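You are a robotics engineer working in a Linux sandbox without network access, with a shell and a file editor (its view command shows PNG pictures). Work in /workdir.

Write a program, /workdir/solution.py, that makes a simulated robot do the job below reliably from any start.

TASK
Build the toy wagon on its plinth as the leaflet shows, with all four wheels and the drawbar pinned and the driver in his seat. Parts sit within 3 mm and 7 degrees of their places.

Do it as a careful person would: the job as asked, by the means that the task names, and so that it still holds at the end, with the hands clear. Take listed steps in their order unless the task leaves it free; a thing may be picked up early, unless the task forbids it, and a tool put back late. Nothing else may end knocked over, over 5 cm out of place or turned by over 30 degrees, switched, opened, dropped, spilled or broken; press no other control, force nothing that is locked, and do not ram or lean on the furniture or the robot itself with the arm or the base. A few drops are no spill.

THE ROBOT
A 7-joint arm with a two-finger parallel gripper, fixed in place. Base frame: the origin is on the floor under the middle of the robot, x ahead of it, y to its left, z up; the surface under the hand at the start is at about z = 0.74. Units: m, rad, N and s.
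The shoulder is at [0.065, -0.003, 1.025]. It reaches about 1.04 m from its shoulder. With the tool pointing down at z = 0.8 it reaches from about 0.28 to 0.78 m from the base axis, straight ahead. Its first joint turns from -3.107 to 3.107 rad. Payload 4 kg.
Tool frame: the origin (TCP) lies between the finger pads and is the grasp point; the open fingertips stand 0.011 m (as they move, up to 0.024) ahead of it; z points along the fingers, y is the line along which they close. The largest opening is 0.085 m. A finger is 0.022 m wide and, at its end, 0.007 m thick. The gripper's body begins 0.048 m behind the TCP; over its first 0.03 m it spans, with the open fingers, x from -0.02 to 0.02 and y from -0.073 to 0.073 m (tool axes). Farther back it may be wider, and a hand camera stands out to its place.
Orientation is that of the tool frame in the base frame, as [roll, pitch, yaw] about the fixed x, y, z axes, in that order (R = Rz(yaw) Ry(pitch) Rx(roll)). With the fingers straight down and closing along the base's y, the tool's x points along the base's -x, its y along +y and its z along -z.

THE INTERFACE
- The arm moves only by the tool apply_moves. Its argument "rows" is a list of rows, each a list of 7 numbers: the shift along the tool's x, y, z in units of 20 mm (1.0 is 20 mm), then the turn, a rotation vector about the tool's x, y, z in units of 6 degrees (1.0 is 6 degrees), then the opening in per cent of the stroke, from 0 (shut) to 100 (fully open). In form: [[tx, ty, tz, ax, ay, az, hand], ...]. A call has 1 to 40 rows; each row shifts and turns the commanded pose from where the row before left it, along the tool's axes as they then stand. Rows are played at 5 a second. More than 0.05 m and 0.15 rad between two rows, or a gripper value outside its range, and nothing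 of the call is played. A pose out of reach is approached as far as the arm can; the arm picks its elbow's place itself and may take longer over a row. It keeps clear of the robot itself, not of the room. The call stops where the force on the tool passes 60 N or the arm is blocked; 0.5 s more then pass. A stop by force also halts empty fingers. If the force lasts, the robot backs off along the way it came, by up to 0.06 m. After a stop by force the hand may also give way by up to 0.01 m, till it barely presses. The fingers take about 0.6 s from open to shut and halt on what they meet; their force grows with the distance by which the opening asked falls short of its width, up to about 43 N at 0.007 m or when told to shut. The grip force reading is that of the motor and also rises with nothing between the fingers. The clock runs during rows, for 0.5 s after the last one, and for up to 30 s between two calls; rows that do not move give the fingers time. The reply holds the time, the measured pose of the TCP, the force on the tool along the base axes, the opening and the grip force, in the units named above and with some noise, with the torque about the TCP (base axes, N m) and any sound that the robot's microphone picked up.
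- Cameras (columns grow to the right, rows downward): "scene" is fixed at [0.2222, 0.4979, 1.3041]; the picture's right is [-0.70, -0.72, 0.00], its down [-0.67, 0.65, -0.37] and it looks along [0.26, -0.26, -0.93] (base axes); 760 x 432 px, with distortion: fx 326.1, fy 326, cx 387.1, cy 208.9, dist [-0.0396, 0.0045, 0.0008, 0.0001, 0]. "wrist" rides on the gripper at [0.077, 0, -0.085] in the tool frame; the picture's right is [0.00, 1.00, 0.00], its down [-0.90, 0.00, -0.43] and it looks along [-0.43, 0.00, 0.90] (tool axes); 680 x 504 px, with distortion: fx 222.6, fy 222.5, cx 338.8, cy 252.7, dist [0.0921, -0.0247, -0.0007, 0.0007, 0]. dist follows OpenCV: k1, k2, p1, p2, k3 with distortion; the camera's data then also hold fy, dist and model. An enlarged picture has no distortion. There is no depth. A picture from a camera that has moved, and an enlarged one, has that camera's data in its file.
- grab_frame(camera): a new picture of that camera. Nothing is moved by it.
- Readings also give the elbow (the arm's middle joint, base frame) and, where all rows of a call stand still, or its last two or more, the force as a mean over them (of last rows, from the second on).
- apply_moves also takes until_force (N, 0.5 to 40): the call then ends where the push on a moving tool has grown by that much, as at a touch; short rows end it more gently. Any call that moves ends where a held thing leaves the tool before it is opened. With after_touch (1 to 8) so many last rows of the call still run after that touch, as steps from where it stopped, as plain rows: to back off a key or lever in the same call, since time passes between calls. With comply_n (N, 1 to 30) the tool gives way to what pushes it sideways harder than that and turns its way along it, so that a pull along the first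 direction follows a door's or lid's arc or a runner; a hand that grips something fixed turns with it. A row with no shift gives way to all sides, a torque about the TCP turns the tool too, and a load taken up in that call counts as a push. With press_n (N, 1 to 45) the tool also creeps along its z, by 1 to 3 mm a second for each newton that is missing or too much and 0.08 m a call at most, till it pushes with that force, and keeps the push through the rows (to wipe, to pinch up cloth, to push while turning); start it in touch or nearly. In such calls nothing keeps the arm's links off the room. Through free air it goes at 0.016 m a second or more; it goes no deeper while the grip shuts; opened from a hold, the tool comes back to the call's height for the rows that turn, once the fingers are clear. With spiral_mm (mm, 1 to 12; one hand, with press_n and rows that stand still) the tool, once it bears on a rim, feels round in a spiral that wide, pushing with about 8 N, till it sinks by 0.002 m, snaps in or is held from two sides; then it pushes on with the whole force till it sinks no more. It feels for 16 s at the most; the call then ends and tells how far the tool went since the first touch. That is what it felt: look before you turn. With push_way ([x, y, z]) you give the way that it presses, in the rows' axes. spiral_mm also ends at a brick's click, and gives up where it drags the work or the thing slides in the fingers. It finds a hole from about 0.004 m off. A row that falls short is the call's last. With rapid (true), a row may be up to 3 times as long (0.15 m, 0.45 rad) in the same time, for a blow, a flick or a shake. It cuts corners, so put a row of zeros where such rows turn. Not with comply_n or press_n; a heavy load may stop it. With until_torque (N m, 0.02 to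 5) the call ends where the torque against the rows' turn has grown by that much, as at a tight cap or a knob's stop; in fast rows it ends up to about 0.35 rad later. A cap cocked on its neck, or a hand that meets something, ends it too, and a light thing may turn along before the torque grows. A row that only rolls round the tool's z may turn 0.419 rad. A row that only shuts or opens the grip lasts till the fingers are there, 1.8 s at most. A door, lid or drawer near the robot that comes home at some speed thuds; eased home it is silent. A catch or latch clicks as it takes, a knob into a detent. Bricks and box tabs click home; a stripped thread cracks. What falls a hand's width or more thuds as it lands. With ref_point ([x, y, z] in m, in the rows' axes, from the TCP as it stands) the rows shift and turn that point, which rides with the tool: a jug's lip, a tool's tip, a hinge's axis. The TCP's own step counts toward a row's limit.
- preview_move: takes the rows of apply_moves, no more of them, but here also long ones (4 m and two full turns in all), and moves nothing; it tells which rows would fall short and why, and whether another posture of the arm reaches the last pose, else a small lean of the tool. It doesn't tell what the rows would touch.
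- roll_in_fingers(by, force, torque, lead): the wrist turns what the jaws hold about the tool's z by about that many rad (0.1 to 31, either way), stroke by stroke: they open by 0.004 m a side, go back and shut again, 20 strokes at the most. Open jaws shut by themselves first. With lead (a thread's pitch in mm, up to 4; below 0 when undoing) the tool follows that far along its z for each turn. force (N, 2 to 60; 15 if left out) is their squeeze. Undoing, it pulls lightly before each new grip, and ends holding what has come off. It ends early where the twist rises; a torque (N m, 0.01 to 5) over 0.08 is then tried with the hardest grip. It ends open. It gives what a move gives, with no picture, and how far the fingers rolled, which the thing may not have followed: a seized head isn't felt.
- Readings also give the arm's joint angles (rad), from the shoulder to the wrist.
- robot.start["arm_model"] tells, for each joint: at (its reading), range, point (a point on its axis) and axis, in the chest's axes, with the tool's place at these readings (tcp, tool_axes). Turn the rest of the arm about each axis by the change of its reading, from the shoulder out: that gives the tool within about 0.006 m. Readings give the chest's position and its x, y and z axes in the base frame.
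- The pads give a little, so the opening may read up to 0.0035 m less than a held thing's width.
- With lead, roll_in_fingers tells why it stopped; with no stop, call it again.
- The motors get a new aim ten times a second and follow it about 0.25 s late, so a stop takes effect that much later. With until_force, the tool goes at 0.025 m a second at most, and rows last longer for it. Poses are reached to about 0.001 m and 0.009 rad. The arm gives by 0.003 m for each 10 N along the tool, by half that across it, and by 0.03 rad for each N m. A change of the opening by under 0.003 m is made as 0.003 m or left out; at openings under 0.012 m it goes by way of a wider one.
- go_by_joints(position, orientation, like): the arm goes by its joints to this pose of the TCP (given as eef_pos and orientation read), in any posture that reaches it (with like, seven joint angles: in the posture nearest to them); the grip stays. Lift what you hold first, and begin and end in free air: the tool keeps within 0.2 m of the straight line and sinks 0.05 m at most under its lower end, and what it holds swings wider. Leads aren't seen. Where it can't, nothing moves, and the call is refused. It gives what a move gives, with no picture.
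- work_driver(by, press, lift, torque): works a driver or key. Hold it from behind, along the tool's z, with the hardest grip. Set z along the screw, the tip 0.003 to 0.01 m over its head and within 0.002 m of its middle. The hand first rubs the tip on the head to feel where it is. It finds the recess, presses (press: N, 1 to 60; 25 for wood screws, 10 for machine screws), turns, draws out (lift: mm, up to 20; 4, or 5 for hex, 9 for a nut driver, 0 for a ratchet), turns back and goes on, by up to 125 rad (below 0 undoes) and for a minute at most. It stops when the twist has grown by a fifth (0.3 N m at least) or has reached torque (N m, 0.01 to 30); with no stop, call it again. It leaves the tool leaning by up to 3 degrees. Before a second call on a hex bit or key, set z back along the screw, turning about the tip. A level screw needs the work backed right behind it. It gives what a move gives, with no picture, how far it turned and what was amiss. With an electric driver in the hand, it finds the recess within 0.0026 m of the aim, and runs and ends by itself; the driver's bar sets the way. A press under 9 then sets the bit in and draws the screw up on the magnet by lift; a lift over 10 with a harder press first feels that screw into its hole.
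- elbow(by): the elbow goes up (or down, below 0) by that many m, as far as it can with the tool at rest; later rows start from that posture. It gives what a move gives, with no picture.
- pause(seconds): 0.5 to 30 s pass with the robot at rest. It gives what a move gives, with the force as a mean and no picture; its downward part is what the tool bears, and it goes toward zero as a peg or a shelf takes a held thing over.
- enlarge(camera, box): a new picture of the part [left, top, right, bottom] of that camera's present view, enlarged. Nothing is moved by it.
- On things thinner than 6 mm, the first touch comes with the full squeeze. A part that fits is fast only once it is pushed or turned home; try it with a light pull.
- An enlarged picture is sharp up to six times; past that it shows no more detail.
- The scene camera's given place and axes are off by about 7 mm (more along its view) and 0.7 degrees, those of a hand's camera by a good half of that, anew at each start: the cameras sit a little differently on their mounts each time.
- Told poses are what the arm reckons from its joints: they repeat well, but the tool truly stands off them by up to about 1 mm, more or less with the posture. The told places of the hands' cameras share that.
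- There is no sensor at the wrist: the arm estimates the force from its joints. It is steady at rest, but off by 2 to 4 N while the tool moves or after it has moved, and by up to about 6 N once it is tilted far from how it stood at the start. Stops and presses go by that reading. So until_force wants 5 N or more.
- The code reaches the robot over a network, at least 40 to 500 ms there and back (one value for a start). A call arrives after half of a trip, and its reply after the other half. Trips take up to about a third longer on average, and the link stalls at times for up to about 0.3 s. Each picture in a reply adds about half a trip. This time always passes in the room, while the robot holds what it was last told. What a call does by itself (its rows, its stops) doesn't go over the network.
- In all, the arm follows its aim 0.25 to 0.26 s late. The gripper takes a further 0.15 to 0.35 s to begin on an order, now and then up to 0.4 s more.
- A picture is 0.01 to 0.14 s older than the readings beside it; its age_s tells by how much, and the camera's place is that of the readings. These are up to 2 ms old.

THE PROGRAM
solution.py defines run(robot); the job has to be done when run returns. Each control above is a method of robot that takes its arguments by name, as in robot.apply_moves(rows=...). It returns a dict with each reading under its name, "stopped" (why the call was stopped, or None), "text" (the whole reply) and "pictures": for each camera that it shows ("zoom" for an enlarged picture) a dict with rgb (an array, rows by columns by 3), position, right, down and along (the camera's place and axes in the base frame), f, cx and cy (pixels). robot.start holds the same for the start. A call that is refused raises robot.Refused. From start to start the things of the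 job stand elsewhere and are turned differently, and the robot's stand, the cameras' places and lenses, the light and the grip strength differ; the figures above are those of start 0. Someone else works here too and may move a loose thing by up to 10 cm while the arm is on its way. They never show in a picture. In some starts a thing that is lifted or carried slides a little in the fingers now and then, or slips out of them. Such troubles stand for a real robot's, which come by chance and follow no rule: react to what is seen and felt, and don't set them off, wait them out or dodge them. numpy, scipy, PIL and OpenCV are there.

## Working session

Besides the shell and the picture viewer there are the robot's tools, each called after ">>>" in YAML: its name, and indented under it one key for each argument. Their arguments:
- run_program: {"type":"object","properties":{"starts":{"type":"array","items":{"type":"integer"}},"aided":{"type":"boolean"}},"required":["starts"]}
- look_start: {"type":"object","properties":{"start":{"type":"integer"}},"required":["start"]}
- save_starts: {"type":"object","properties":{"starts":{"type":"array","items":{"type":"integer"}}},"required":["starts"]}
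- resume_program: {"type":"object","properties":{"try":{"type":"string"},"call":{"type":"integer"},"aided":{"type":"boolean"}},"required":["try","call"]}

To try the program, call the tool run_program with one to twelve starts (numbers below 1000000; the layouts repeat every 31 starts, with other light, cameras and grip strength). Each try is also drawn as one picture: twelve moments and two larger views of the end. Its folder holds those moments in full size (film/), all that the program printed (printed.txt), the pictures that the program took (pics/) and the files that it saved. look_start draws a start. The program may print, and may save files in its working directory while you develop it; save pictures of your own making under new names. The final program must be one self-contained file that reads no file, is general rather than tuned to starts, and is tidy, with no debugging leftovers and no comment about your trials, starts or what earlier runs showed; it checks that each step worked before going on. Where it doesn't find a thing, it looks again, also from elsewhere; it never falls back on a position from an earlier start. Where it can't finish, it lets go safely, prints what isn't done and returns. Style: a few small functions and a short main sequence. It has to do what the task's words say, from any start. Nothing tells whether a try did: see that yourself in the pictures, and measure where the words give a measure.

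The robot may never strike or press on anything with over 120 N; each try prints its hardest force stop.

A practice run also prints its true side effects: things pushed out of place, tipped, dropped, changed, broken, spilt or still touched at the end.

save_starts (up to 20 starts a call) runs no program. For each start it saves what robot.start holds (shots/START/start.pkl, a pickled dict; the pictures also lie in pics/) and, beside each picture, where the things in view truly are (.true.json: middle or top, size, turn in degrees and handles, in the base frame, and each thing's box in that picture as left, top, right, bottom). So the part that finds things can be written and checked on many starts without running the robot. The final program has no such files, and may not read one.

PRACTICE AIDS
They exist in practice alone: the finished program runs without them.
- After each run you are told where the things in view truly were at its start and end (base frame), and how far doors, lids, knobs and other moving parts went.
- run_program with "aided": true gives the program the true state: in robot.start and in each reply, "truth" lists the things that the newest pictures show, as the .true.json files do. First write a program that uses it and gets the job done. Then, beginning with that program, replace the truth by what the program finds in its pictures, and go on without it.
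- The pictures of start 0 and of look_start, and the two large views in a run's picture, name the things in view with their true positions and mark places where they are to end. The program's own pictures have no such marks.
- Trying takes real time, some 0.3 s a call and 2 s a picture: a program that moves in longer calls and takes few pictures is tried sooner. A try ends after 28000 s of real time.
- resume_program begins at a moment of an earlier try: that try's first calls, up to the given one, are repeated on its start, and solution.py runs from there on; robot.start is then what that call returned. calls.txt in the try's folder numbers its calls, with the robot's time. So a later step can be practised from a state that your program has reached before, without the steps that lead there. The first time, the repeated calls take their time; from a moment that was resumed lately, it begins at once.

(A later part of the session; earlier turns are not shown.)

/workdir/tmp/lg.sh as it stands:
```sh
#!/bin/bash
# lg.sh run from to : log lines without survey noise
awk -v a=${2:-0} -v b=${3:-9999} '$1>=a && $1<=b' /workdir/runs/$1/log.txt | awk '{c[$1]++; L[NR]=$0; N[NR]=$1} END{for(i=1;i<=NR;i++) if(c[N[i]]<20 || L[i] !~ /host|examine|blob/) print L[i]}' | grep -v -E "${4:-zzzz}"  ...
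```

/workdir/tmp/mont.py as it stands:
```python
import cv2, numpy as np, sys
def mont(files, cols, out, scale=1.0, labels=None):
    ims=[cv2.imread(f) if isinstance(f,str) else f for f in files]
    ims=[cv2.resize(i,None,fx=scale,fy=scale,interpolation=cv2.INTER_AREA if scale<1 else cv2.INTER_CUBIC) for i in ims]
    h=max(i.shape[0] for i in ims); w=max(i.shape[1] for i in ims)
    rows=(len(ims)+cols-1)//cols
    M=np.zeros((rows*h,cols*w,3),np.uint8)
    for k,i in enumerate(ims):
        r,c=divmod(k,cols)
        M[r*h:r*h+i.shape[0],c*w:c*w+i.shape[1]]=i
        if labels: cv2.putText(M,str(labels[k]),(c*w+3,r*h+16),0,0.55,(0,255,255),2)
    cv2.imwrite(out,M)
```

>>> run_program:
  starts: [9,10,12,17,4,5,6,0]
  aided: true

```text
start 9: the program ran to its end; ended at 1521 s after 701 calls; force stops 0; side effects: none; picture: runs/023_start9/film.png
truly, at the start (base frame, m): wooden linchpin middle [0.328, -0.09, 0.759], turned -23.0 degrees; wooden linchpin middle [0.605, 0.244, 0.759], turned -63.0 degrees; wooden linchpin middle [0.33, 0.035, 0.759], turned -92.0 degrees; wooden linchpin middle [0.393, -0.296, 0.759], turned -155.0 degrees; wooden linchpin middle [0.291, -0.109, 0.759], turned 173.0 degrees; wagon wheel middle [0.468, 0.085, 0.783], turned 1.0 degrees; wagon wheel middle [0.558, 0.086, 0.783], turned 1.0 degrees; wagon wheel middle [0.473, -0.305, 0.783], turned 1.0 degrees; wagon wheel middle [0.563, -0.304, 0.783], turned 1.0 degrees; turned stake middle [0.477, 0.235, 0.789], turned -89.0 degrees; turned stake middle [0.522, 0.235, 0.789], turned -89.0 degrees; turned stake middle [0.478, 0.19, 0.789], turned -89.0 degrees; turned stake middle [0.523, 0.19, 0.789], turned -89.0 degrees; side rail middle [0.615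, -0.225, 0.757], turned 40.0 degrees; side rail middle [0.491, -0.495, 0.757], turned 18.0 degrees; drawbar middle [0.374, 0.318, 0.757], turned -67.0 degrees
truly, at the end (base frame, m): wooden linchpin middle [0.458, -0.034, 0.79], turned -166.0 degrees; wooden linchpin middle [0.582, -0.032, 0.79], turned -11.0 degrees; wooden linchpin middle [0.461, -0.188, 0.79], turned -169.0 degrees; wooden linchpin middle [0.434, -0.111, 0.813], turned -160.0 degrees; wooden linchpin middle [0.585, -0.186, 0.79], turned 57.0 degrees; wagon wheel middle [0.459, -0.05, 0.787], turned -179.0 degrees; wagon wheel middle [0.583, -0.049, 0.787], turned 1.0 degrees; wagon wheel middle [0.461, -0.172, 0.787], turned -179.0 degrees; wagon wheel middle [0.585, -0.17, 0.787], turned 1.0 degrees; turned stake middle [0.514, -0.138, 0.837], turned -135.0 degrees; turned stake middle [0.513, -0.082, 0.837], turned -135.0 degrees; turned stake middle [0.604, -0.137, 0.837], turned -120.0 degrees; turned stake middle [0.603, -0.081, 0.837], turned -165.0 degrees; side rail middle [0.559, -0.137, 0.864], turned -89.0 degrees; side rail middle [0.559, -0.081, 0.864], turned 91.0 degrees; drawbar middle [0.394, -0.112, 0.792], turned -89.0 degrees
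701:The wagon is built. | 701 calls 2596s cpu 83s

start 10: the program ran to its end; ended at 957 s after 465 calls; force stops 0; side effects: wagon pin1 is still touched; picture: runs/023_start10/film.png
truly, at the start (base frame, m): wooden linchpin middle [0.139, 0.678, 0.759], turned -175.0 degrees; wooden linchpin middle [0.203, 0.743, 0.759], turned 58.0 degrees; wooden linchpin middle [0.108, 0.455, 0.759], turned -159.0 degrees; wooden linchpin middle [0.692, 0.177, 0.759], turned 18.0 degrees; wooden linchpin middle [0.577, 0.107, 0.759], turned 128.0 degrees; wagon wheel middle [0.278, 0.52, 0.783], turned 52.0 degrees; wagon wheel middle [0.334, 0.59, 0.783], turned 52.0 degrees; wagon wheel middle [0.585, 0.279, 0.783], turned 52.0 degrees; wagon wheel middle [0.64, 0.349, 0.783], turned 52.0 degrees; turned stake middle [0.167, 0.621, 0.789], turned -38.0 degrees; turned stake middle [0.195, 0.657, 0.789], turned -38.0 degrees; turned stake middle [0.203, 0.593, 0.789], turned -38.0 degrees; turned stake middle [0.231, 0.629, 0.789], turned -38.0 degrees; side rail middle [0.803, 0.201, 0.757], turned -42.0 degrees; side rail middle [0.572, 0.407, 0.757], turned 80.0 degrees; drawbar middle [0.41, 0.295, 0.757], turned 98.0 degrees
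truly, at the end (base frame, m): wooden linchpin middle [0.69, 0.268, 0.838], turned 53.0 degrees; wooden linchpin middle [0.441, 0.536, 0.79], turned 111.0 degrees; wooden linchpin middle [0.364, 0.439, 0.791], turned 63.0 degrees; wagon wheel middle [0.377, 0.429, 0.787], turned -128.0 degrees; wagon wheel middle [0.454, 0.526, 0.787], turned 51.0 degrees; turned stake middle [0.167, 0.621, 0.789], turned -38.0 degrees; turned stake middle [0.195, 0.657, 0.789], turned -38.0 degrees; turned stake middle [0.203, 0.593, 0.789], turned -38.0 degrees; turned stake middle [0.231, 0.629, 0.789], turned -38.0 degrees; side rail middle [0.803, 0.201, 0.757], turned -42.0 degrees; side rail middle [0.287, 0.362, 0.757], turned -8.0 degrees; drawbar middle [0.384, 0.34, 0.792], turned -39.0 degrees; wagon seat middle [0.641, 0.055, 0.773], turned 155.0 degrees; toy driver middle [0.738, 0.219, 0.778], turned 90.0 degrees; wagon chassis middle [0.463, 0.439, 0.795], turned -38.0 degrees; grey jig board middle [0.426, 0.392, 0.765], turned -38.0 degrees
189:Setback: the linchpin does not go in | 441:Setback: the linchpin does not go in | 444:Setback: the arm finds no way there (it found no way there; nothing moved) | 447:Setback: the arm finds no way there (it found no way there; nothing moved) | 450:Setback: the arm finds no way there (it found no way there; nothing moved) | 453:Setback: the arm finds no way there (it found no way there; nothing moved) | 456:Setback: the arm finds no way there (it found no way there; nothing moved) | 459:Setback: the arm finds no way there (it found no way there; nothing moved) | 459:WATCHDOG setbacks | 459 calls 1583s cpu 50s

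start 12: the program ran to its end; ended at 821 s after 349 calls; force stops 0; side effects: none; picture: runs/023_start12/film.png
truly, at the start (base frame, m): wooden linchpin middle [0.199, 0.705, 0.759], turned 173.0 degrees; wooden linchpin middle [0.427, 0.345, 0.759], turned 165.0 degrees; wooden linchpin middle [0.691, 0.248, 0.759], turned 51.0 degrees; wooden linchpin middle [0.363, 0.302, 0.759], turned -126.0 degrees; wagon wheel middle [0.328, 0.56, 0.783], turned 49.0 degrees; wagon wheel middle [0.387, 0.628, 0.783], turned 49.0 degrees; wagon wheel middle [0.62, 0.302, 0.783], turned 49.0 degrees; wagon wheel middle [0.68, 0.37, 0.783], turned 49.0 degrees; turned stake middle [0.222, 0.667, 0.789], turned -41.0 degrees; turned stake middle [0.252, 0.701, 0.789], turned -41.0 degrees; turned stake middle [0.256, 0.638, 0.789], turned -41.0 degrees; turned stake middle [0.286, 0.671, 0.789], turned -41.0 degrees; side rail middle [0.625, 0.097, 0.757], turned 61.0 degrees; side rail middle [0.803, 0.165, 0.757], turned 112.0 degrees; drawbar middle [0.591, 0.406, 0.757], turned 111.0 degrees; wagon seat middle [0.527, 0.166, 0.773], turned -51.0 degrees
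truly, at the end (base frame, m): wooden linchpin middle [0.197, 0.705, 0.759], turned 173.0 degrees; wooden linchpin middle [0.425, 0.346, 0.759], turned 165.0 degrees; wooden linchpin middle [0.69, 0.246, 0.759], turned 51.0 degrees; wagon wheel middle [0.421, 0.464, 0.787], turned -131.0 degrees; wagon wheel middle [0.503, 0.557, 0.787], turned 49.0 degrees; wagon wheel middle [0.512, 0.384, 0.787], turned 49.0 degrees; wagon wheel middle [0.594, 0.477, 0.787], turned 48.0 degrees; turned stake middle [0.222, 0.667, 0.789], turned -41.0 degrees; turned stake middle [0.252, 0.701, 0.789], turned -41.0 degrees; turned stake middle [0.256, 0.638, 0.789], turned -41.0 degrees; turned stake middle [0.286, 0.671, 0.789], turned -41.0 degrees; side rail middle [0.625, 0.097, 0.757], turned 61.0 degrees; side rail middle [0.803, 0.165, 0.757], turned 112.0 degrees; drawbar middle [0.328, 0.4, 0.757], turned 19.0 degrees; wagon seat middle [0.527, 0.166, 0.773], turned -51.0 degrees; toy driver middle [0.426, 0.265, 0.778], turned 5.0 degrees
125:Setback: no way is found to take the linchpin | 157:Setback: no way is found to take the linchpin | 189:Setback: no way is found to take the linchpin | 221:Setback: no way is found to take the linchpin | 253:Setback: no way is found to take the linchpin | 285:Setback: no way is found to take the linchpin | 317:Setback: no way is found to take the linchpin | 349:Setback: no way is found to take the linchpin | 349:WATCHDOG setbacks | 349 calls 769s cpu 126s

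start 17: the program ran to its end; ended at 1474 s after 582 calls; force stops 0; side effects: none; picture: runs/023_start17/film.png
truly, at the start (base frame, m): wooden linchpin middle [0.214, 0.546, 0.759], turned 146.0 degrees; wooden linchpin middle [0.256, 0.765, 0.759], turned -97.0 degrees; wooden linchpin middle [0.185, 0.765, 0.759], turned 30.0 degrees; wooden linchpin middle [0.334, 0.267, 0.759], turned 74.0 degrees; wagon wheel middle [0.282, 0.535, 0.783], turned 43.0 degrees; wagon wheel middle [0.347, 0.596, 0.783], turned 43.0 degrees; wagon wheel middle [0.549, 0.251, 0.783], turned 43.0 degrees; wagon wheel middle [0.615, 0.313, 0.783], turned 43.0 degrees; turned stake middle [0.187, 0.651, 0.789], turned -47.0 degrees; turned stake middle [0.22, 0.682, 0.789], turned -47.0 degrees; turned stake middle [0.218, 0.619, 0.789], turned -47.0 degrees; turned stake middle [0.251, 0.65, 0.789], turned -47.0 degrees; side rail middle [0.584, 0.391, 0.757], turned -74.0 degrees; side rail middle [0.713, 0.245, 0.757], turned 3.0 degrees; drawbar middle [0.078, 0.667, 0.757], turned -47.0 degrees; wagon seat middle [0.606, 0.149, 0.773], turned 161.0 degrees
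truly, at the end (base frame, m): wooden linchpin middle [0.283, 0.781, 0.747], turned 48.0 degrees; wagon wheel middle [0.457, 0.515, 0.787], turned -137.0 degrees; wagon wheel middle [0.45, 0.341, 0.787], turned 43.0 degrees; wagon wheel middle [0.54, 0.426, 0.787], turned 43.0 degrees; turned stake middle [0.187, 0.651, 0.789], turned -47.0 degrees; turned stake middle [0.22, 0.682, 0.789], turned -47.0 degrees; turned stake middle [0.218, 0.619, 0.789], turned -47.0 degrees; turned stake middle [0.251, 0.65, 0.789], turned -47.0 degrees; side rail middle [0.269, 0.376, 0.757], turned -16.0 degrees; side rail middle [0.713, 0.245, 0.757], turned 3.0 degrees; drawbar middle [0.361, 0.341, 0.792], turned -46.0 degrees; wagon seat middle [0.606, 0.149, 0.773], turned 161.0 degrees; toy driver middle [0.205, 0.44, 0.778], turned 139.0 degrees; toy wagon leaflet middle [0.42, 0.796, 0.873], turned -47.0 degrees; wagon chassis middle [0.453, 0.428, 0.795], turned -47.0 degrees; grey jig board middle [0.409, 0.387, 0.765], turned -47.0 degrees
442:Setback: the fingers have missed the linchpin | 462:Setback: no way is found to take the linchpin | 482:Setback: no way is found to take the linchpin | 502:Setback: no way is found to take the linchpin | 522:Setback: no way is found to take the linchpin | 542:Setback: no way is found to take the linchpin | 562:Setback: no way is found to take the linchpin | 582:Setback: no way is found to take the linchpin | 582:WATCHDOG setbacks | 582 calls 2053s cpu 119s

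start 4: the program ran to its end; ended at 1502 s after 724 calls; force stops 0; side effects: none; picture: runs/023_start4/film.png
truly, at the start (base frame, m): wooden linchpin middle [0.269, 0.542, 0.759], turned 110.0 degrees; wooden linchpin middle [0.483, 0.595, 0.759], turned 71.0 degrees; wooden linchpin middle [0.169, 0.538, 0.759], turned 174.0 degrees; wooden linchpin middle [0.604, 0.342, 0.759], turned -51.0 degrees; wagon wheel middle [0.326, 0.559, 0.783], turned 41.0 degrees; wagon wheel middle [0.393, 0.618, 0.783], turned 41.0 degrees; wagon wheel middle [0.583, 0.266, 0.783], turned 41.0 degrees; wagon wheel middle [0.651, 0.325, 0.783], turned 41.0 degrees; turned stake middle [0.235, 0.679, 0.789], turned -49.0 degrees; turned stake middle [0.269, 0.709, 0.789], turned -49.0 degrees; turned stake middle [0.265, 0.645, 0.789], turned -49.0 degrees; turned stake middle [0.299, 0.675, 0.789], turned -49.0 degrees; side rail middle [0.666, 0.233, 0.757], turned -49.0 degrees; side rail middle [0.744, 0.179, 0.757], turned -169.0 degrees; drawbar middle [0.252, 0.454, 0.757], turned 47.0 degrees; wagon seat middle [0.367, 0.524, 0.773], turned 56.0 degrees
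truly, at the end (base frame, m): wooden linchpin middle [0.395, 0.464, 0.791], turned 55.0 degrees; wooden linchpin middle [0.426, 0.388, 0.812], turned 90.0 degrees; wooden linchpin middle [0.497, 0.347, 0.791], turned -3.0 degrees; wooden linchpin middle [0.59, 0.429, 0.79], turned 83.0 degrees; wooden linchpin middle [0.488, 0.545, 0.79], turned 53.0 degrees; wagon wheel middle [0.406, 0.451, 0.787], turned -139.0 degrees; wagon wheel middle [0.499, 0.533, 0.787], turned 41.0 degrees; wagon wheel middle [0.486, 0.36, 0.787], turned -139.0 degrees; wagon wheel middle [0.579, 0.442, 0.787], turned -139.0 degrees; turned stake middle [0.468, 0.462, 0.837], turned -4.0 degrees; turned stake middle [0.505, 0.42, 0.837], turned 180.0 degrees; turned stake middle [0.573, 0.479, 0.837], turned 180.0 degrees; turned stake middle [0.536, 0.522, 0.837], turned -36.0 degrees; side rail middle [0.502, 0.492, 0.864], turned -49.0 degrees; side rail middle [0.539, 0.45, 0.864], turned -49.0 degrees; drawbar middle [0.397, 0.363, 0.792], turned -49.0 degrees
93:Setback: the seat does not go in | 356:Setback: the linchpin has slipped out of the fingers | 724:The wagon is built. | 724 calls 2212s cpu 89s

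start 5: the program ran to its end; ended at 656 s after 326 calls; force stops 0; side effects: wagon pin1 is still touched; picture: runs/023_start5/film.png
truly, at the start (base frame, m): wooden linchpin middle [0.131, 0.479, 0.759], turned -59.0 degrees; wooden linchpin middle [-0.024, 0.631, 0.759], turned -126.0 degrees; wooden linchpin middle [0.251, 0.398, 0.759], turned 76.0 degrees; wooden linchpin middle [0.492, 0.118, 0.759], turned 40.0 degrees; wooden linchpin middle [0.513, 0.382, 0.759], turned 40.0 degrees; wagon wheel middle [0.221, 0.548, 0.783], turned 51.0 degrees; wagon wheel middle [0.278, 0.618, 0.783], turned 51.0 degrees; wagon wheel middle [0.525, 0.303, 0.783], turned 51.0 degrees; wagon wheel middle [0.581, 0.373, 0.783], turned 51.0 degrees; turned stake middle [0.112, 0.651, 0.789], turned -39.0 degrees; turned stake middle [0.14, 0.686, 0.789], turned -39.0 degrees; turned stake middle [0.147, 0.623, 0.789], turned -39.0 degrees; turned stake middle [0.175, 0.658, 0.789], turned -39.0 degrees; side rail middle [0.642, 0.359, 0.757], turned -22.0 degrees; side rail middle [0.691, 0.204, 0.757], turned 159.0 degrees; drawbar middle [0.249, 0.468, 0.757], turned -38.0 degrees
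truly, at the end (base frame, m): wooden linchpin middle [0.467, 0.401, 0.851], turned -113.0 degrees; wooden linchpin middle [-0.023, 0.634, 0.757], turned -127.0 degrees; wooden linchpin middle [0.253, 0.398, 0.759], turned 76.0 degrees; wooden linchpin middle [0.505, 0.465, 0.79], turned 49.0 degrees; wooden linchpin middle [0.384, 0.562, 0.79], turned -73.0 degrees; wagon wheel middle [0.319, 0.456, 0.787], turned 51.0 degrees; wagon wheel middle [0.398, 0.551, 0.787], turned 51.0 degrees; wagon wheel middle [0.413, 0.379, 0.787], turned 51.0 degrees; wagon wheel middle [0.491, 0.476, 0.787], turned 51.0 degrees; turned stake middle [0.112, 0.651, 0.789], turned -39.0 degrees; turned stake middle [0.14, 0.686, 0.789], turned -39.0 degrees; turned stake middle [0.147, 0.623, 0.789], turned -39.0 degrees; turned stake middle [0.175, 0.658, 0.789], turned -39.0 degrees; side rail middle [0.642, 0.359, 0.757], turned -22.0 degrees; side rail middle [0.691, 0.204, 0.757], turned 159.0 degrees; drawbar middle [0.61, 0.097, 0.757], turned -39.0 degrees
121:Setback: the seat does not go in | 324:Setback: the linchpin does not go in | 325:CRASH h[-1:] + line(path[-1], above, 30) + [above])
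    ~~~~~~~~~~^^^^^^^^^^^^^^^^^^^^^^^^^^^^^^^^^^^^^^^^^^^^^^^^^^^^^^^^^^^^^^^^^^^^^^^^^^^^^^^^^^
  File "solution.py", line 721, in follow
    if not self.note(self.robot.apply_moves(rows=np.round(rows, 5).tolist(), **options)):
                     ~~~~~~~~~~~~~~~~~~~~~~^^^^^^^^^^^^^^^^^^^^^^^^^^^^^^^^^^^^^^^^^^^^
  File "solution.py", line 1668, in call
    r = f(**kw); S['n'] += 1; S['last'] = r
           ~~~~~~~~~~~~^^
Refused: row 1 steps farther than a row can; nothing moved
 | 325 calls 1073s cpu 38s

start 6: the program ran to its end; ended at 1425 s after 695 calls; force stops 0; side effects: none; picture: runs/023_start6/film.png
truly, at the start (base frame, m): wooden linchpin middle [0.377, 0.465, 0.759], turned 30.0 degrees; wooden linchpin middle [0.338, 0.262, 0.759], turned -50.0 degrees; wooden linchpin middle [0.244, 0.314, 0.759], turned 156.0 degrees; wooden linchpin middle [0.503, 0.027, 0.759], turned 89.0 degrees; wooden linchpin middle [0.49, 0.06, 0.759], turned -115.0 degrees; wagon wheel middle [0.275, 0.442, 0.783], turned 43.0 degrees; wagon wheel middle [0.341, 0.503, 0.783], turned 43.0 degrees; wagon wheel middle [0.542, 0.157, 0.783], turned 43.0 degrees; wagon wheel middle [0.607, 0.218, 0.783], turned 43.0 degrees; turned stake middle [0.181, 0.559, 0.789], turned -47.0 degrees; turned stake middle [0.213, 0.589, 0.789], turned -47.0 degrees; turned stake middle [0.211, 0.526, 0.789], turned -47.0 degrees; turned stake middle [0.244, 0.557, 0.789], turned -47.0 degrees; side rail middle [0.685, 0.197, 0.757], turned 146.0 degrees; side rail middle [0.497, 0.2, 0.757], turned 126.0 degrees; drawbar middle [0.151, 0.616, 0.757], turned -32.0 degrees
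truly, at the end (base frame, m): wooden linchpin middle [0.454, 0.235, 0.79], turned -165.0 degrees; wooden linchpin middle [0.348, 0.348, 0.79], turned 76.0 degrees; wooden linchpin middle [0.439, 0.433, 0.79], turned -74.0 degrees; wooden linchpin middle [0.382, 0.274, 0.812], turned -165.0 degrees; wooden linchpin middle [0.545, 0.32, 0.79], turned 82.0 degrees; wagon wheel middle [0.36, 0.336, 0.787], turned 43.0 degrees; wagon wheel middle [0.45, 0.421, 0.787], turned 43.0 degrees; wagon wheel middle [0.443, 0.248, 0.787], turned 43.0 degrees; wagon wheel middle [0.533, 0.333, 0.787], turned 43.0 degrees; turned stake middle [0.46, 0.308, 0.837], turned -80.0 degrees; turned stake middle [0.421, 0.349, 0.837], turned -94.0 degrees; turned stake middle [0.525, 0.37, 0.837], turned -99.0 degrees; turned stake middle [0.487, 0.41, 0.837], turned -82.0 degrees; side rail middle [0.454, 0.38, 0.864], turned 133.0 degrees; side rail middle [0.493, 0.339, 0.864], turned 133.0 degrees; drawbar middle [0.353, 0.248, 0.792], turned -47.0 degrees
195:Setback: the linchpin does not go in | 695:The wagon is built. | 695 calls 2231s cpu 81s

start 0: the program ran to its end; ended at 918 s after 431 calls; force stops 0; side effects: wagon seat is still touched; picture: runs/023_start0/film.png
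truly, at the start (base frame, m): wooden linchpin middle [0.345, 0.687, 0.759], turned 57.0 degrees; wooden linchpin middle [0.373, 0.537, 0.759], turned -121.0 degrees; wooden linchpin middle [0.527, 0.524, 0.759], turned -134.0 degrees; wooden linchpin middle [0.719, 0.109, 0.759], turned 172.0 degrees; wagon wheel middle [0.394, 0.476, 0.783], turned 41.0 degrees; wagon wheel middle [0.462, 0.535, 0.783], turned 41.0 degrees; wagon wheel middle [0.65, 0.182, 0.783], turned 41.0 degrees; wagon wheel middle [0.718, 0.241, 0.783], turned 41.0 degrees; turned stake middle [0.304, 0.597, 0.789], turned -49.0 degrees; turned stake middle [0.338, 0.626, 0.789], turned -49.0 degrees; turned stake middle [0.334, 0.563, 0.789], turned -49.0 degrees; turned stake middle [0.368, 0.592, 0.789], turned -49.0 degrees; side rail middle [0.541, 0.191, 0.757], turned 102.0 degrees; side rail middle [0.468, 0.131, 0.757], turned -135.0 degrees; drawbar middle [0.186, 0.497, 0.757], turned -90.0 degrees; wagon seat middle [0.442, 0.25, 0.773], turned 98.0 degrees
truly, at the end (base frame, m): wooden linchpin middle [0.345, 0.684, 0.759], turned 57.0 degrees; wooden linchpin middle [0.564, 0.264, 0.792], turned 28.0 degrees; wooden linchpin middle [0.463, 0.381, 0.79], turned 54.0 degrees; wooden linchpin middle [0.658, 0.345, 0.791], turned -106.0 degrees; wooden linchpin middle [0.556, 0.462, 0.792], turned -104.0 degrees; wagon wheel middle [0.474, 0.368, 0.787], turned -139.0 degrees; wagon wheel middle [0.567, 0.45, 0.787], turned -139.0 degrees; wagon wheel middle [0.553, 0.277, 0.787], turned 41.0 degrees; wagon wheel middle [0.647, 0.358, 0.787], turned 41.0 degrees; turned stake middle [0.304, 0.597, 0.789], turned -49.0 degrees; turned stake middle [0.338, 0.626, 0.789],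 turned -49.0 degrees; turned stake middle [0.333, 0.563, 0.789], turned -49.0 degrees; turned stake middle [0.367, 0.592, 0.789], turned -49.0 degrees; side rail middle [0.541, 0.191, 0.757], turned 102.0 degrees; side rail middle [0.468, 0.132, 0.757], turned -135.0 degrees; drawbar middle [0.185, 0.497, 0.757], turned -90.0 degrees
403:Setback: the seat does not go in | 406:Setback: the arm finds no way there (it found no way there; nothing moved) | 409:Setback: the arm finds no way there (it found no way there; nothing moved) | 412:Setback: the arm finds no way there (it found no way there; nothing moved) | 415:Setback: the arm finds no way there (it found no way there; nothing moved) | 418:Setback: the arm finds no way there (it found no way there; nothing moved) | 421:Setback: the arm finds no way there (it found no way there; nothing moved) | 424:Setback: the arm finds no way there (it found no way there; nothing moved) | 424:WATCHDOG setbacks | 424 calls 1518s cpu 45s
```

View /workdir/runs/023_start9/film.png

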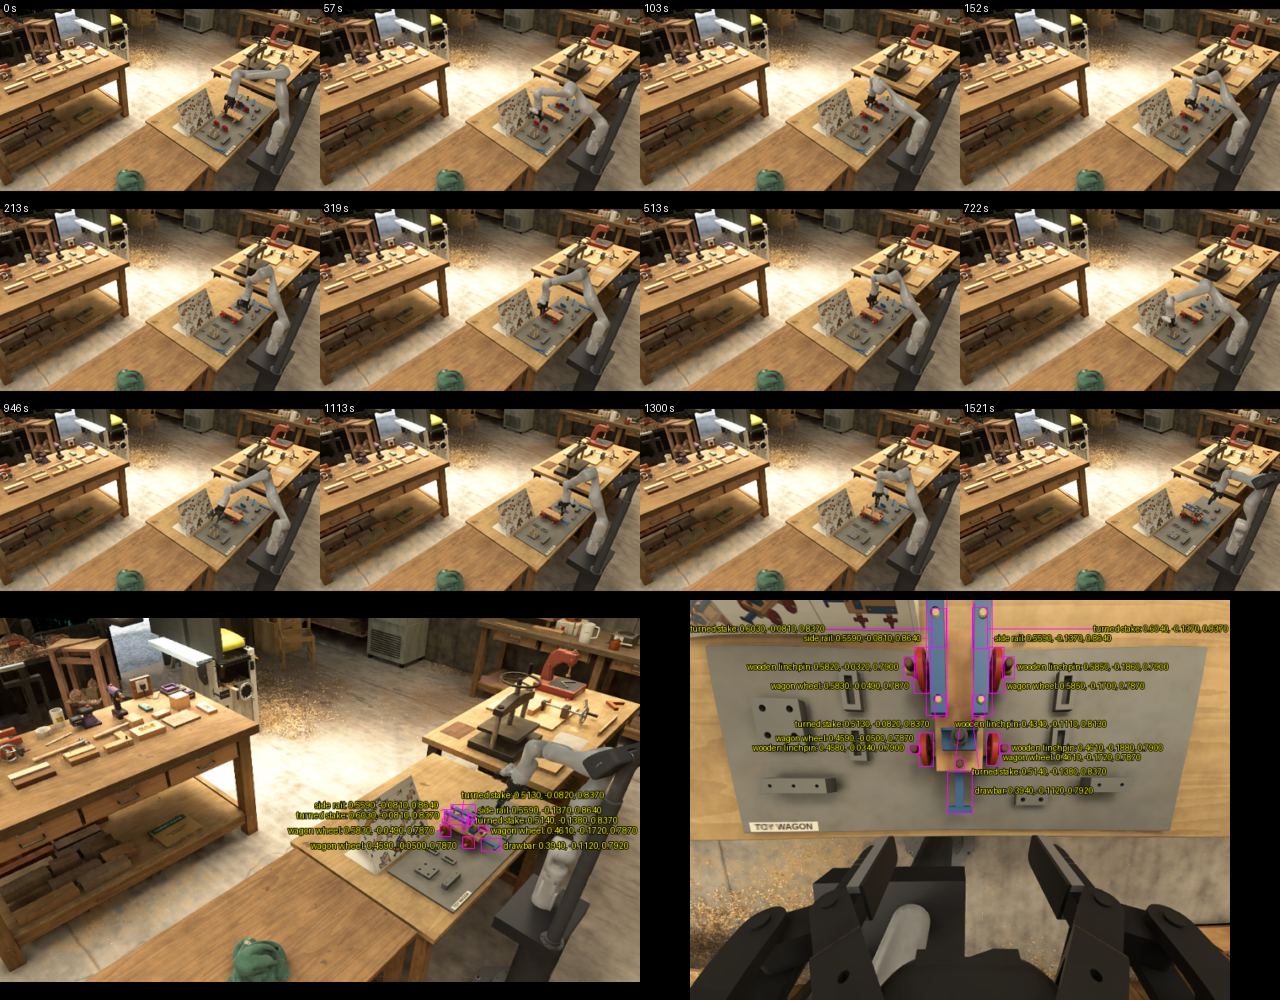

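```bash
cd /workdir; tmp/lg.sh 023_start9 600 720 'host|track' | tail -70
```

```text
 601 pushed [0.2 0.3 0.5] of 12 [-2.5 -0.7 2.2]
 605 examine side rail [36. 28. 49.] [0.4 0.5 0.3] 0.9
 605 STEP 15 side rail
 605 route 13.3 [([-160, -391, -58], 8, [36, -28, 49])]
 609 blob side rail [-160.8 -391.2 -57.8] [0. 0. 1.] 0.96
 609 STEP 15 side rail
 609 route 13.3 [([-161, -391, -58], 8, [36, -28, 49])]
 615 shut 20 of 20 [0.2 0.4 -0.8] [-1.3 0.1 0.8]
 619 (loose [0.3 -0.2 -0.7] [-0.1 0.4 -0.4] 0.99 0.99
 619 in hand [0.1 -0.2 -0.2] [-0.3 0.1 -0.4] 0.99 1
 622 pushed [0.4 0.2 0.3] of 12 [-2.6 0.4 3.1]
 626 examine side rail [36. -28. 49.] [0.5 0.2 0.3] 0.91
 626 STEP 16 seat
 626 route 11.6 [([7, -244, -53], 9, [-53, -1, 0])]
 630 blob seat [6.7 -243.9 -42.1] [0.01 0. 1. ] 0.92
 630 STEP 16 seat
 630 route 11.6 [([7, -244, -53], 9, [-53, -1, 0])]
 636 shut 56 of 56 [-0.4 0.3 -1. ] [-1.7 -0.4 0.4]
 640 (loose [-0.7 0. -0.1] [-0.6 -0.2 -0.5] 1 1
 640 in hand [-0.5 0.1 -0.2] [-0.6 -0.2 -0.7] 1 1
 643 pushed [-0.1 0.4 0.2] of 10 [-4. 1.2 1. ]
 647 examine seat [-53. -0. -0.] [-0.3 0.4 0.3] 0.97
 647 STEP 17 driver
 647 route 14.2 [([33, -383, -63], 4, [-53, -0, 8])]
 651 blob driver [33.2 -384.1 -36.5] [0. -0. 1.] 0.45
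 651 STEP 17 driver
 663 blob driver [33.2 -384.3 -36.5] [0. 0. 1.] 0.56
 663 route 14.2 [([33, -384, -63], 4, [-53, -0, 8])]
 663 STEP 17 driver
 663 route 14.2 [([33, -384, -63], 4, [-53, -0, 8])]
 669 shut 23.5 of 24 [0.2 0.1 -0.8] [-2.3 -0.8 1.3]
 673 (loose [-0. -0.2 -0.6] [0.3 -0. -0.3] 0.8 0.8
 673 in hand [-0.2 -0.2 -0.3] [0.2 -0. -0.3] 0.8 1
 676 pushed [0.9 0.3 0.1] of 10 [-3.8 -0.7 5.5]
 680 examine driver [-52. -1. 8.] [1.3 0.6 0.4] 0.87
 684 examine wheel [62. 60. -28.] [-1. 0.4 0.2] 0.89
 684 examine wheel [62. -61. -28.] [-0.3 0.2 0.1] 0.88
 684 examine wheel [-62. 60. -28.] [0.3 0.1 0.2] 0.91
 684 examine wheel [-62. -61. -28.] [0.2 0.2 0.3] 0.88
 684 examine linchpin [62. 77. -48.] [0.8 0.6 1.2] 0.83
 684 examine linchpin [62. -78. -48.] [0.5 0.4 0.9] 0.63
 684 examine linchpin [-62. 77. -48.] [0.9 0.4 1.1] 0.82
 684 examine linchpin [-62. -78. -48.] [0.7 0.4 1. ] 0.82
 684 examine drawbar [-88. -1. -22.] [0. 0. 0.] 0
 688 examine drawbar [-88. -0. -22.] [-0.5 0.4 1.2] 0.87
 688 examine linchpin [-88. -1. -26.] [1. 0.3 1. ] 0.65
 688 examine stake [82. 28. -12.] [0. 0. 0.] 0
 692 examine stake [81. 27. -12.] [0.3 0.1 0.2] 0.81
 692 examine stake [82. -28. -12.] [0. 0. 0.] 0
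 696 examine stake [81. -28. -12.] [-1.1 0.7 0.9] 0.79
 696 examine stake [-8. 28. -12.] [0.2 0.5 1. ] 0.88
 696 examine stake [-8. -28. -12.] [0.4 0.7 1.1] 0.87
 696 examine side rail [37. 28. 49.] [0.5 0.3 1.4] 0.9
 696 examine side rail [37. -28. 49.] [1.1 0.2 0.6] 0.91
 696 examine seat [-52. -1. -0.] [0.1 0.2 0.9] 0.92
 696 examine driver [-52. -1. 8.] [5.6 0.6 1.2] 0.85
 700 examine driver [-52. -0. 8.] [1. 0.3 0.1] 0.78
 700 blob linchpin [-10.9 -4.2 9.1] [1. -0.02 -0.01] 0.31
 701 The wagon is built.
```

```bash
cd /workdir && cat tmp/show.py; cat tmp/dbg.py | head -70; python3 tmp/show.py 023_start9:651 023_start9:680 023_start9:682 023_start9:684
```

```text
from dbg import *
# show.py run:n ... : pictures with the model as it stood one call later
ims=[];L=[]
for a in sys.argv[1:]:
    run,n=a.split(':'); n=int(n); R=Rec(run); v,B=R.get(n)
    nx=[s for s in pickle.load(open(R.dir+'/states.pkl','rb'))['states'] if s['n']==n+1]
    if nx:
        st=nx[0]; B.bench.parts=[Part(KINDS[k],p) for k,p in st['parts']]
        for f,p in zip(B.bench.fixtures,st['fix']): f.pose=p
        if st['held'] and B.held: B.held.pose=B.arm.tool@st['held'][1]
    T=B.bench.parts+([B.held] if B.held else [])
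    ims.append(overlay(v,T,B.bench.others()+T[-1:],gain=150/np.percentile(v.rgb,70))); L.append(a)
    if B.held: print(a,[t for t in R.truth(n) if norm(t[1]-B.held.middle)<40],B.held.middle)
mont(ims,min(len(ims),2 if len(ims)<5 else 3),'/workdir/tmp/a.png',0.85 if len(ims)<5 else 0.7,L)
import sys,json,glob,time,pickle; sys.path.insert(0,'/workdir'); sys.path.insert(0,'/workdir/tmp')
from lib import *
import lib
from mont import mont
np.set_printoptions(precision=2,suppress=True,linewidth=170)
def loadpic(f):
    c=json.load(open(f.replace('.png','.json'))); c['rgb']=cv2.imread(f)[...,::-1].copy()
    for k in('position','right','down','along'): c[k]=np.array(c[k])
    return c
def overlay(view,things,others=(),gain=1.3,sc=1,im=None):
    if im is None: im=cv2.resize(np.clip(view.rgb[...,::-1]*gain,0,255).astype(np.uint8),None,fx=sc,fy=sc,interpolation=cv2.INTER_CUBIC)
    for t in things:
        p,o,g,f,gr=match_edges(t,view,[x for x in others if x is not t],0.6)
        for q,gg,ff,r in zip(view.pixels(p),g,f,gr):
            cv2.circle(im,tuple(np.round(((q+0.5)*sc-0.5)*8).astype(int)),8,(0,255,0) if ff and abs(gg)<0.3+0.8*r else (255,0,255),-1,cv2.LINE_AA,3)
    return im
def survey(s):
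    d=pickle.load(open(f'/workdir/data/survey/{s}.pkl','rb'))
    V=[View(dict(rgb=v['rgb'],f=v['f'],cx=v['centre'][0],cy=v['centre'][1]),v['camera'],Thing(finger_shape(85),v['tool']),d['white']) for v in d['views']]
    T=[]
    for v in d['views']:
        tr=v['truth']; tr=tr['things'] if isinstance(tr,dict) else tr
        for t in tr:
            c=moved(inv(d['W']),1000*np.array(t['centre']))
            if not any(n==t['name'] and norm(c-q)<9 for n,q,_ in T): T.append((t['name'],c,t))
    return d,V,T
class Rec:
    def __init__(s,run):
        s.dir='/workdir/runs/'+run; d=pickle.load(open(s.dir+'/states.pkl','rb')); s.start=d['start']; d['states']=[x for x in d['states'] if x['pos'] is not None]; s.S={x['n']:x for x in d['states']}
        F=sorted(glob.glob(s.dir+'/pics/*_zoom.png'),key=lambda f:int(f.split('/')[-1].split('_')[0]))
        k=next(i for i,f in enumerate(F) if np.allclose(json.load(open(f[:-3]+'json'))['position'],d['states'][0]['pos'],atol=1e-6))
        s.F=dict(zip(s.S,F[k:]))
    def get(s,n):
        st=s.S[n]; arm=Arm(s); arm.rebase(st['origin']); arm.mount_error=st['err']; arm.white=st['white']; arm.opening=st['opening']; arm.joints=st['joints']
        v=arm.view_of(loadpic(s.F[n])); B=Builder(arm); b=B.bench
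        b.parts=[Part(KINDS[k],p) for k,p in st['parts']]
        for f,p in zip(b.fixtures,st['fix']): f.pose=p
        if st['held']:
            k,B.grasp,B.width=st['held']; B.held=Part(KINDS[k],arm.tool@B.grasp)
        return v,B
    def raw(s,n): return cv2.imread(s.F[n])
    def truth(s,n):
        st=s.S[n]; return [(t['name'],moved(inv(st['origin']),1000*np.array(t['centre'])).round(1),t['tilt'],round(t['yaw']-heading(st['origin'][:3,0])/DEG)) for t in st['truth'] or []]
```

View /workdir/tmp/a.png

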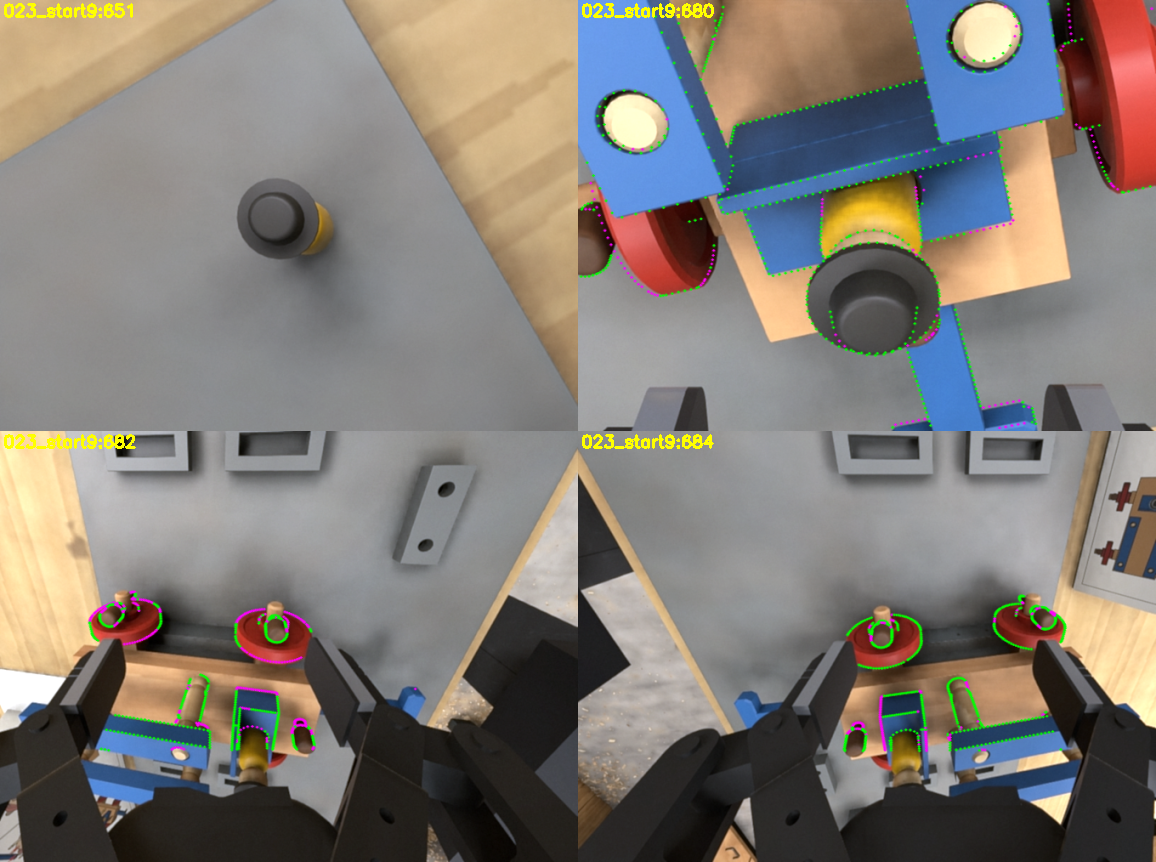

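```bash
cd /workdir && tmp/lg.sh 023_start10 158 192 'host|track|loose'; echo; tmp/lg.sh 023_start10 405 444 'host|track|loose'; echo;  tmp/lg.sh 023_start5 285 325 'host|track|loose'; echo; tmp/lg.sh 023_start6 160 196 'host|track|loose'
```

```text
 160 blob linchpin [-66.3 -341. -56. ] [1. -0.03 0. ] 0.94
 160 STEP 5 linchpin
 160 route 25.8 [([-53, -322, -56], 9, [-129, -264, -52]), ([-129, -264, -60], 0, [62, -79, -48])]
 166 shut 14 of 14 [0.1 -0.2 0. ] [-1. -1. 1.]
 170 in hand [0.1 0.3 0. ] [-0.2 0.5 0. ] 0.94 1
 173 stopped: row 6: force
 173 pushed [25.2 0.3 0. ] of 26 [0.9 0.1 -2.9]
 175 in hand [-0.2 0.2 -0.2] [0.1 0.3 -0.4] 0.91 1
 178 stopped: row 7: force
 178 pushed [25.5 0.7 0.3] of 26 [-2.1 -0.9 -2.4]
 180 in hand [0. 0.3 -0.1] [0. 0.9 -0.4] 0.89 1
 183 stopped: row 6: force
 183 pushed [25. 0.8 0.4] of 26 [0.7 0.3 -1.7]
 185 in hand [-0.2 0.3 -0.2] [-0.3 -0.3 -0. ] 0.94 1
 188 stopped: row 6: force
 188 pushed [25.5 0.7 0.2] of 26 [-0.8 0.2 -2.8]
 189 Setback: the linchpin does not go in
 191 stopped: row 20: force

 408 STEP 9 linchpin
 408 route 25 [([-181, 199, -56], 11, [-129, -264, -52]), ([-129, -264, -60], 0, [-89, -0, -26])]
 412 blob linchpin [-171.1 177.7 -56. ] [1. -0.04 -0. ] 0.94
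 412 STEP 9 linchpin
 412 route 25.1 [([-183, 198, -56], 11, [-129, -264, -52]), ([-129, -264, -60], 0, [-89, -0, -26])]
 418 shut 14 of 14 [-0.1 -0.1 -0.5] [-0.9 -0.6 0.9]
 422 in hand [-0.4 0.2 -0.3] [-0.1 -0.8 0.1] 0.95 1
 425 stopped: row 7: force
 425 pushed [25.4 0.5 0.3] of 26 [-1.6 -0.9 -1.2]
 427 in hand [-0.3 0.4 -0.3] [-0.1 -0.6 -0.2] 0.93 1
 430 stopped: row 6: force
 430 pushed [25.5 0.4 0.2] of 26 [-0.5 -0.7 0.1]
 432 in hand [-0.1 0.4 -0.1] [-0.4 -0.1 -0.1] 0.81 1
 435 stopped: row 6: force
 435 pushed [25.5 0.3 0.2] of 26 [-1.5 -0.5 -2.3]
 437 in hand [-0.2 0.2 -0.2] [-0.1 -0.4 -0.1] 0.91 1
 440 stopped: row 8: force
 440 pushed [25.5 0.7 0.6] of 26 [-0.3 -1.2 -3.3]
 441 Setback: the linchpin does not go in
 444 Setback: the arm finds no way there (it found no way there; nothing moved)

 285 twisted 5 [2.5 0.7 0.1] sunk 0.5 [-1.9 0.6 4.6]
 287 twisted 3.4 [-0.4 0.9 0.2] sunk 0.3 [0.4 2.7 5.1]
 291 examine linchpin [61. -78. -48.] [0.1 0.2 0.8] 0.95
 291 STEP 6 linchpin
 291 route 25 [([-140, 214, -56], 11, [-129, 305, -52]), ([-129, 305, -60], 0, [-62, 77, -48])]
 295 blob linchpin [-160.5 222.4 -56. ] [1. -0.02 0. ] 0.94
 295 STEP 6 linchpin
 295 route 25 [([-139, 215, -56], 11, [-129, 305, -52]), ([-129, 305, -60], 0, [-62, 77, -48])]
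 301 shut 13.7 of 14 [-0.2 -0.3 -0.1] [-0.9 1.1 0.6]
 305 in hand [0. -0. -0.] [0. -0.2 0.1] 0.99 1
 308 stopped: row 6: force
 308 pushed [25.8 0.7 0.3] of 26 [-0.6 1.1 0.4]
 310 in hand [-0.1 -0.2 -0.1] [0.3 -0.4 -0.2] 0.98 1
 313 stopped: row 7: force
 313 pushed [25.6 0.3 0.1] of 26 [-0. 1.1 -0.2]
 315 in hand [-0.3 0.2 -0.3] [-0. -0.4 -0.4] 0.89 1
 318 stopped: row 6: force
 318 pushed [25.8 0.5 0.2] of 26 [-0.8 1.4 0.4]
 320 in hand [-0.2 -0.2 -0.2] [0.3 -0.1 0.1] 0.93 1
 323 stopped: row 6: force
 323 pushed [25.8 0.6 0.5] of 26 [-1. 1.7 -0.5]
 324 Setback: the linchpin does not go in
 325 CRASH h[-1:] + line(path[-1], above, 30) + [above])

 162 examine linchpin [62. 77. -48.] [1. 0.9 0.8] 1
 162 STEP 5 linchpin
 162 route 27.6 [([-146, -251, -56], 11, [-130, 264, -51]), ([-130, 264, -59], 0, [62, -78, -48])]
 166 blob linchpin [-154.1 -229.2 -56. ] [1. 0.09 -0. ] 0.93
 166 STEP 5 linchpin
 166 route 27.8 [([-146, -251, -56], 11, [-130, 264, -51]), ([-130, 264, -59], 0, [62, -78, -48])]
 172 shut 13.5 of 14 [-0.2 0. 0.3] [-1. 0.7 1.2]
 176 in hand [-1.1 0.2 2.8] [0.1 -2.7 -0.5] 0.85 1
 179 stopped: row 6: force
 179 pushed [25.9 0.5 0.3] of 26 [0.3 0.9 -0.5]
 181 in hand [0.1 0.1 0.1] [-0.3 0.2 0.3] 0.84 1
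 184 stopped: row 6: force
 184 pushed [26.1 0.3 0.1] of 26 [1.4 0.3 0.4]
 186 in hand [-0.1 0.2 -0.1] [-0.3 -0.1 0. ] 0.83 1
 189 stopped: row 6: force
 189 pushed [25.8 0.5 0.5] of 26 [0.9 0.1 -1.7]
 191 in hand [-0.1 0.1 -0.1] [-0.1 -0.3 0.1] 0.79 1
 194 stopped: row 6: force
 194 pushed [25.6 0.7 0.3] of 26 [0.8 0.6 -1.5]
 195 Setback: the linchpin does not go in
```

```bash
cd /workdir && tmp/lg.sh 023_start10 158 176 'track|blob|STEP|route';  tmp/lg.sh 023_start5 301 311 'track|blob|STEP|route'; python3 tmp/show.py 023_start10:170 023_start10:422 023_start5:305 023_start6:176
```

```text
 166 shut 14 of 14 [0.1 -0.2 0. ] [-1. -1. 1.]
 170 (loose [1.5 0.2 -1.8] [-0.3 -1.4 0. ] 0.98 0.94
 170 in hand [0.1 0.3 0. ] [-0.2 0.5 0. ] 0.94 1
 170 host [2.5 1.9 0.7] 0.04 0.95
 173 stopped: row 6: force
 173 pushed [25.2 0.3 0. ] of 26 [0.9 0.1 -2.9]
 175 (loose [0.8 0.2 -1.6] [0.1 -1.1 -0.4] 0.93 0.91
 175 in hand [-0.2 0.2 -0.2] [0.1 0.3 -0.4] 0.91 1
 175 host [2.3 1.9 0.9] 0.05 0.98
 301 shut 13.7 of 14 [-0.2 -0.3 -0.1] [-0.9 1.1 0.6]
 305 (loose [0.6 -0.1 -0.4] [0. -2.1 0.1] 0.99 0.99
 305 in hand [0. -0. -0.] [0. -0.2 0.1] 0.99 1
 305 host [0. 1.6 0.3] 0.17 0.84
 308 stopped: row 6: force
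 308 pushed [25.8 0.7 0.3] of 26 [-0.6 1.1 0.4]
 310 (loose [0.6 -0.2 -0.9] [0.4 -1.6 -0.1] 0.98 0.98
 310 in hand [-0.1 -0.2 -0.1] [0.3 -0.4 -0.2] 0.98 1
 310 host [-0.1 1.4 0.6] 0.19 0.84
023_start10:170 [('wooden linchpin', array([-129. , -265. ,   -3.9]), 0, -10)] [-128.91 -264.39   -4.25]
023_start10:422 [('wooden linchpin', array([-129.8, -265.6,   -3.9]), 1, -3)] [-129.37 -264.94   -3.5 ]
023_start5:305 [('wooden linchpin', array([-128.3,  305.6,   -4.5]), 0, 57)] [-128.01  304.65   -3.61]
023_start6:176 [('wooden linchpin', array([-129.1,  263.8,   -3.1]), 1, -138)] [-130.65  266.48   -2.6 ]
```

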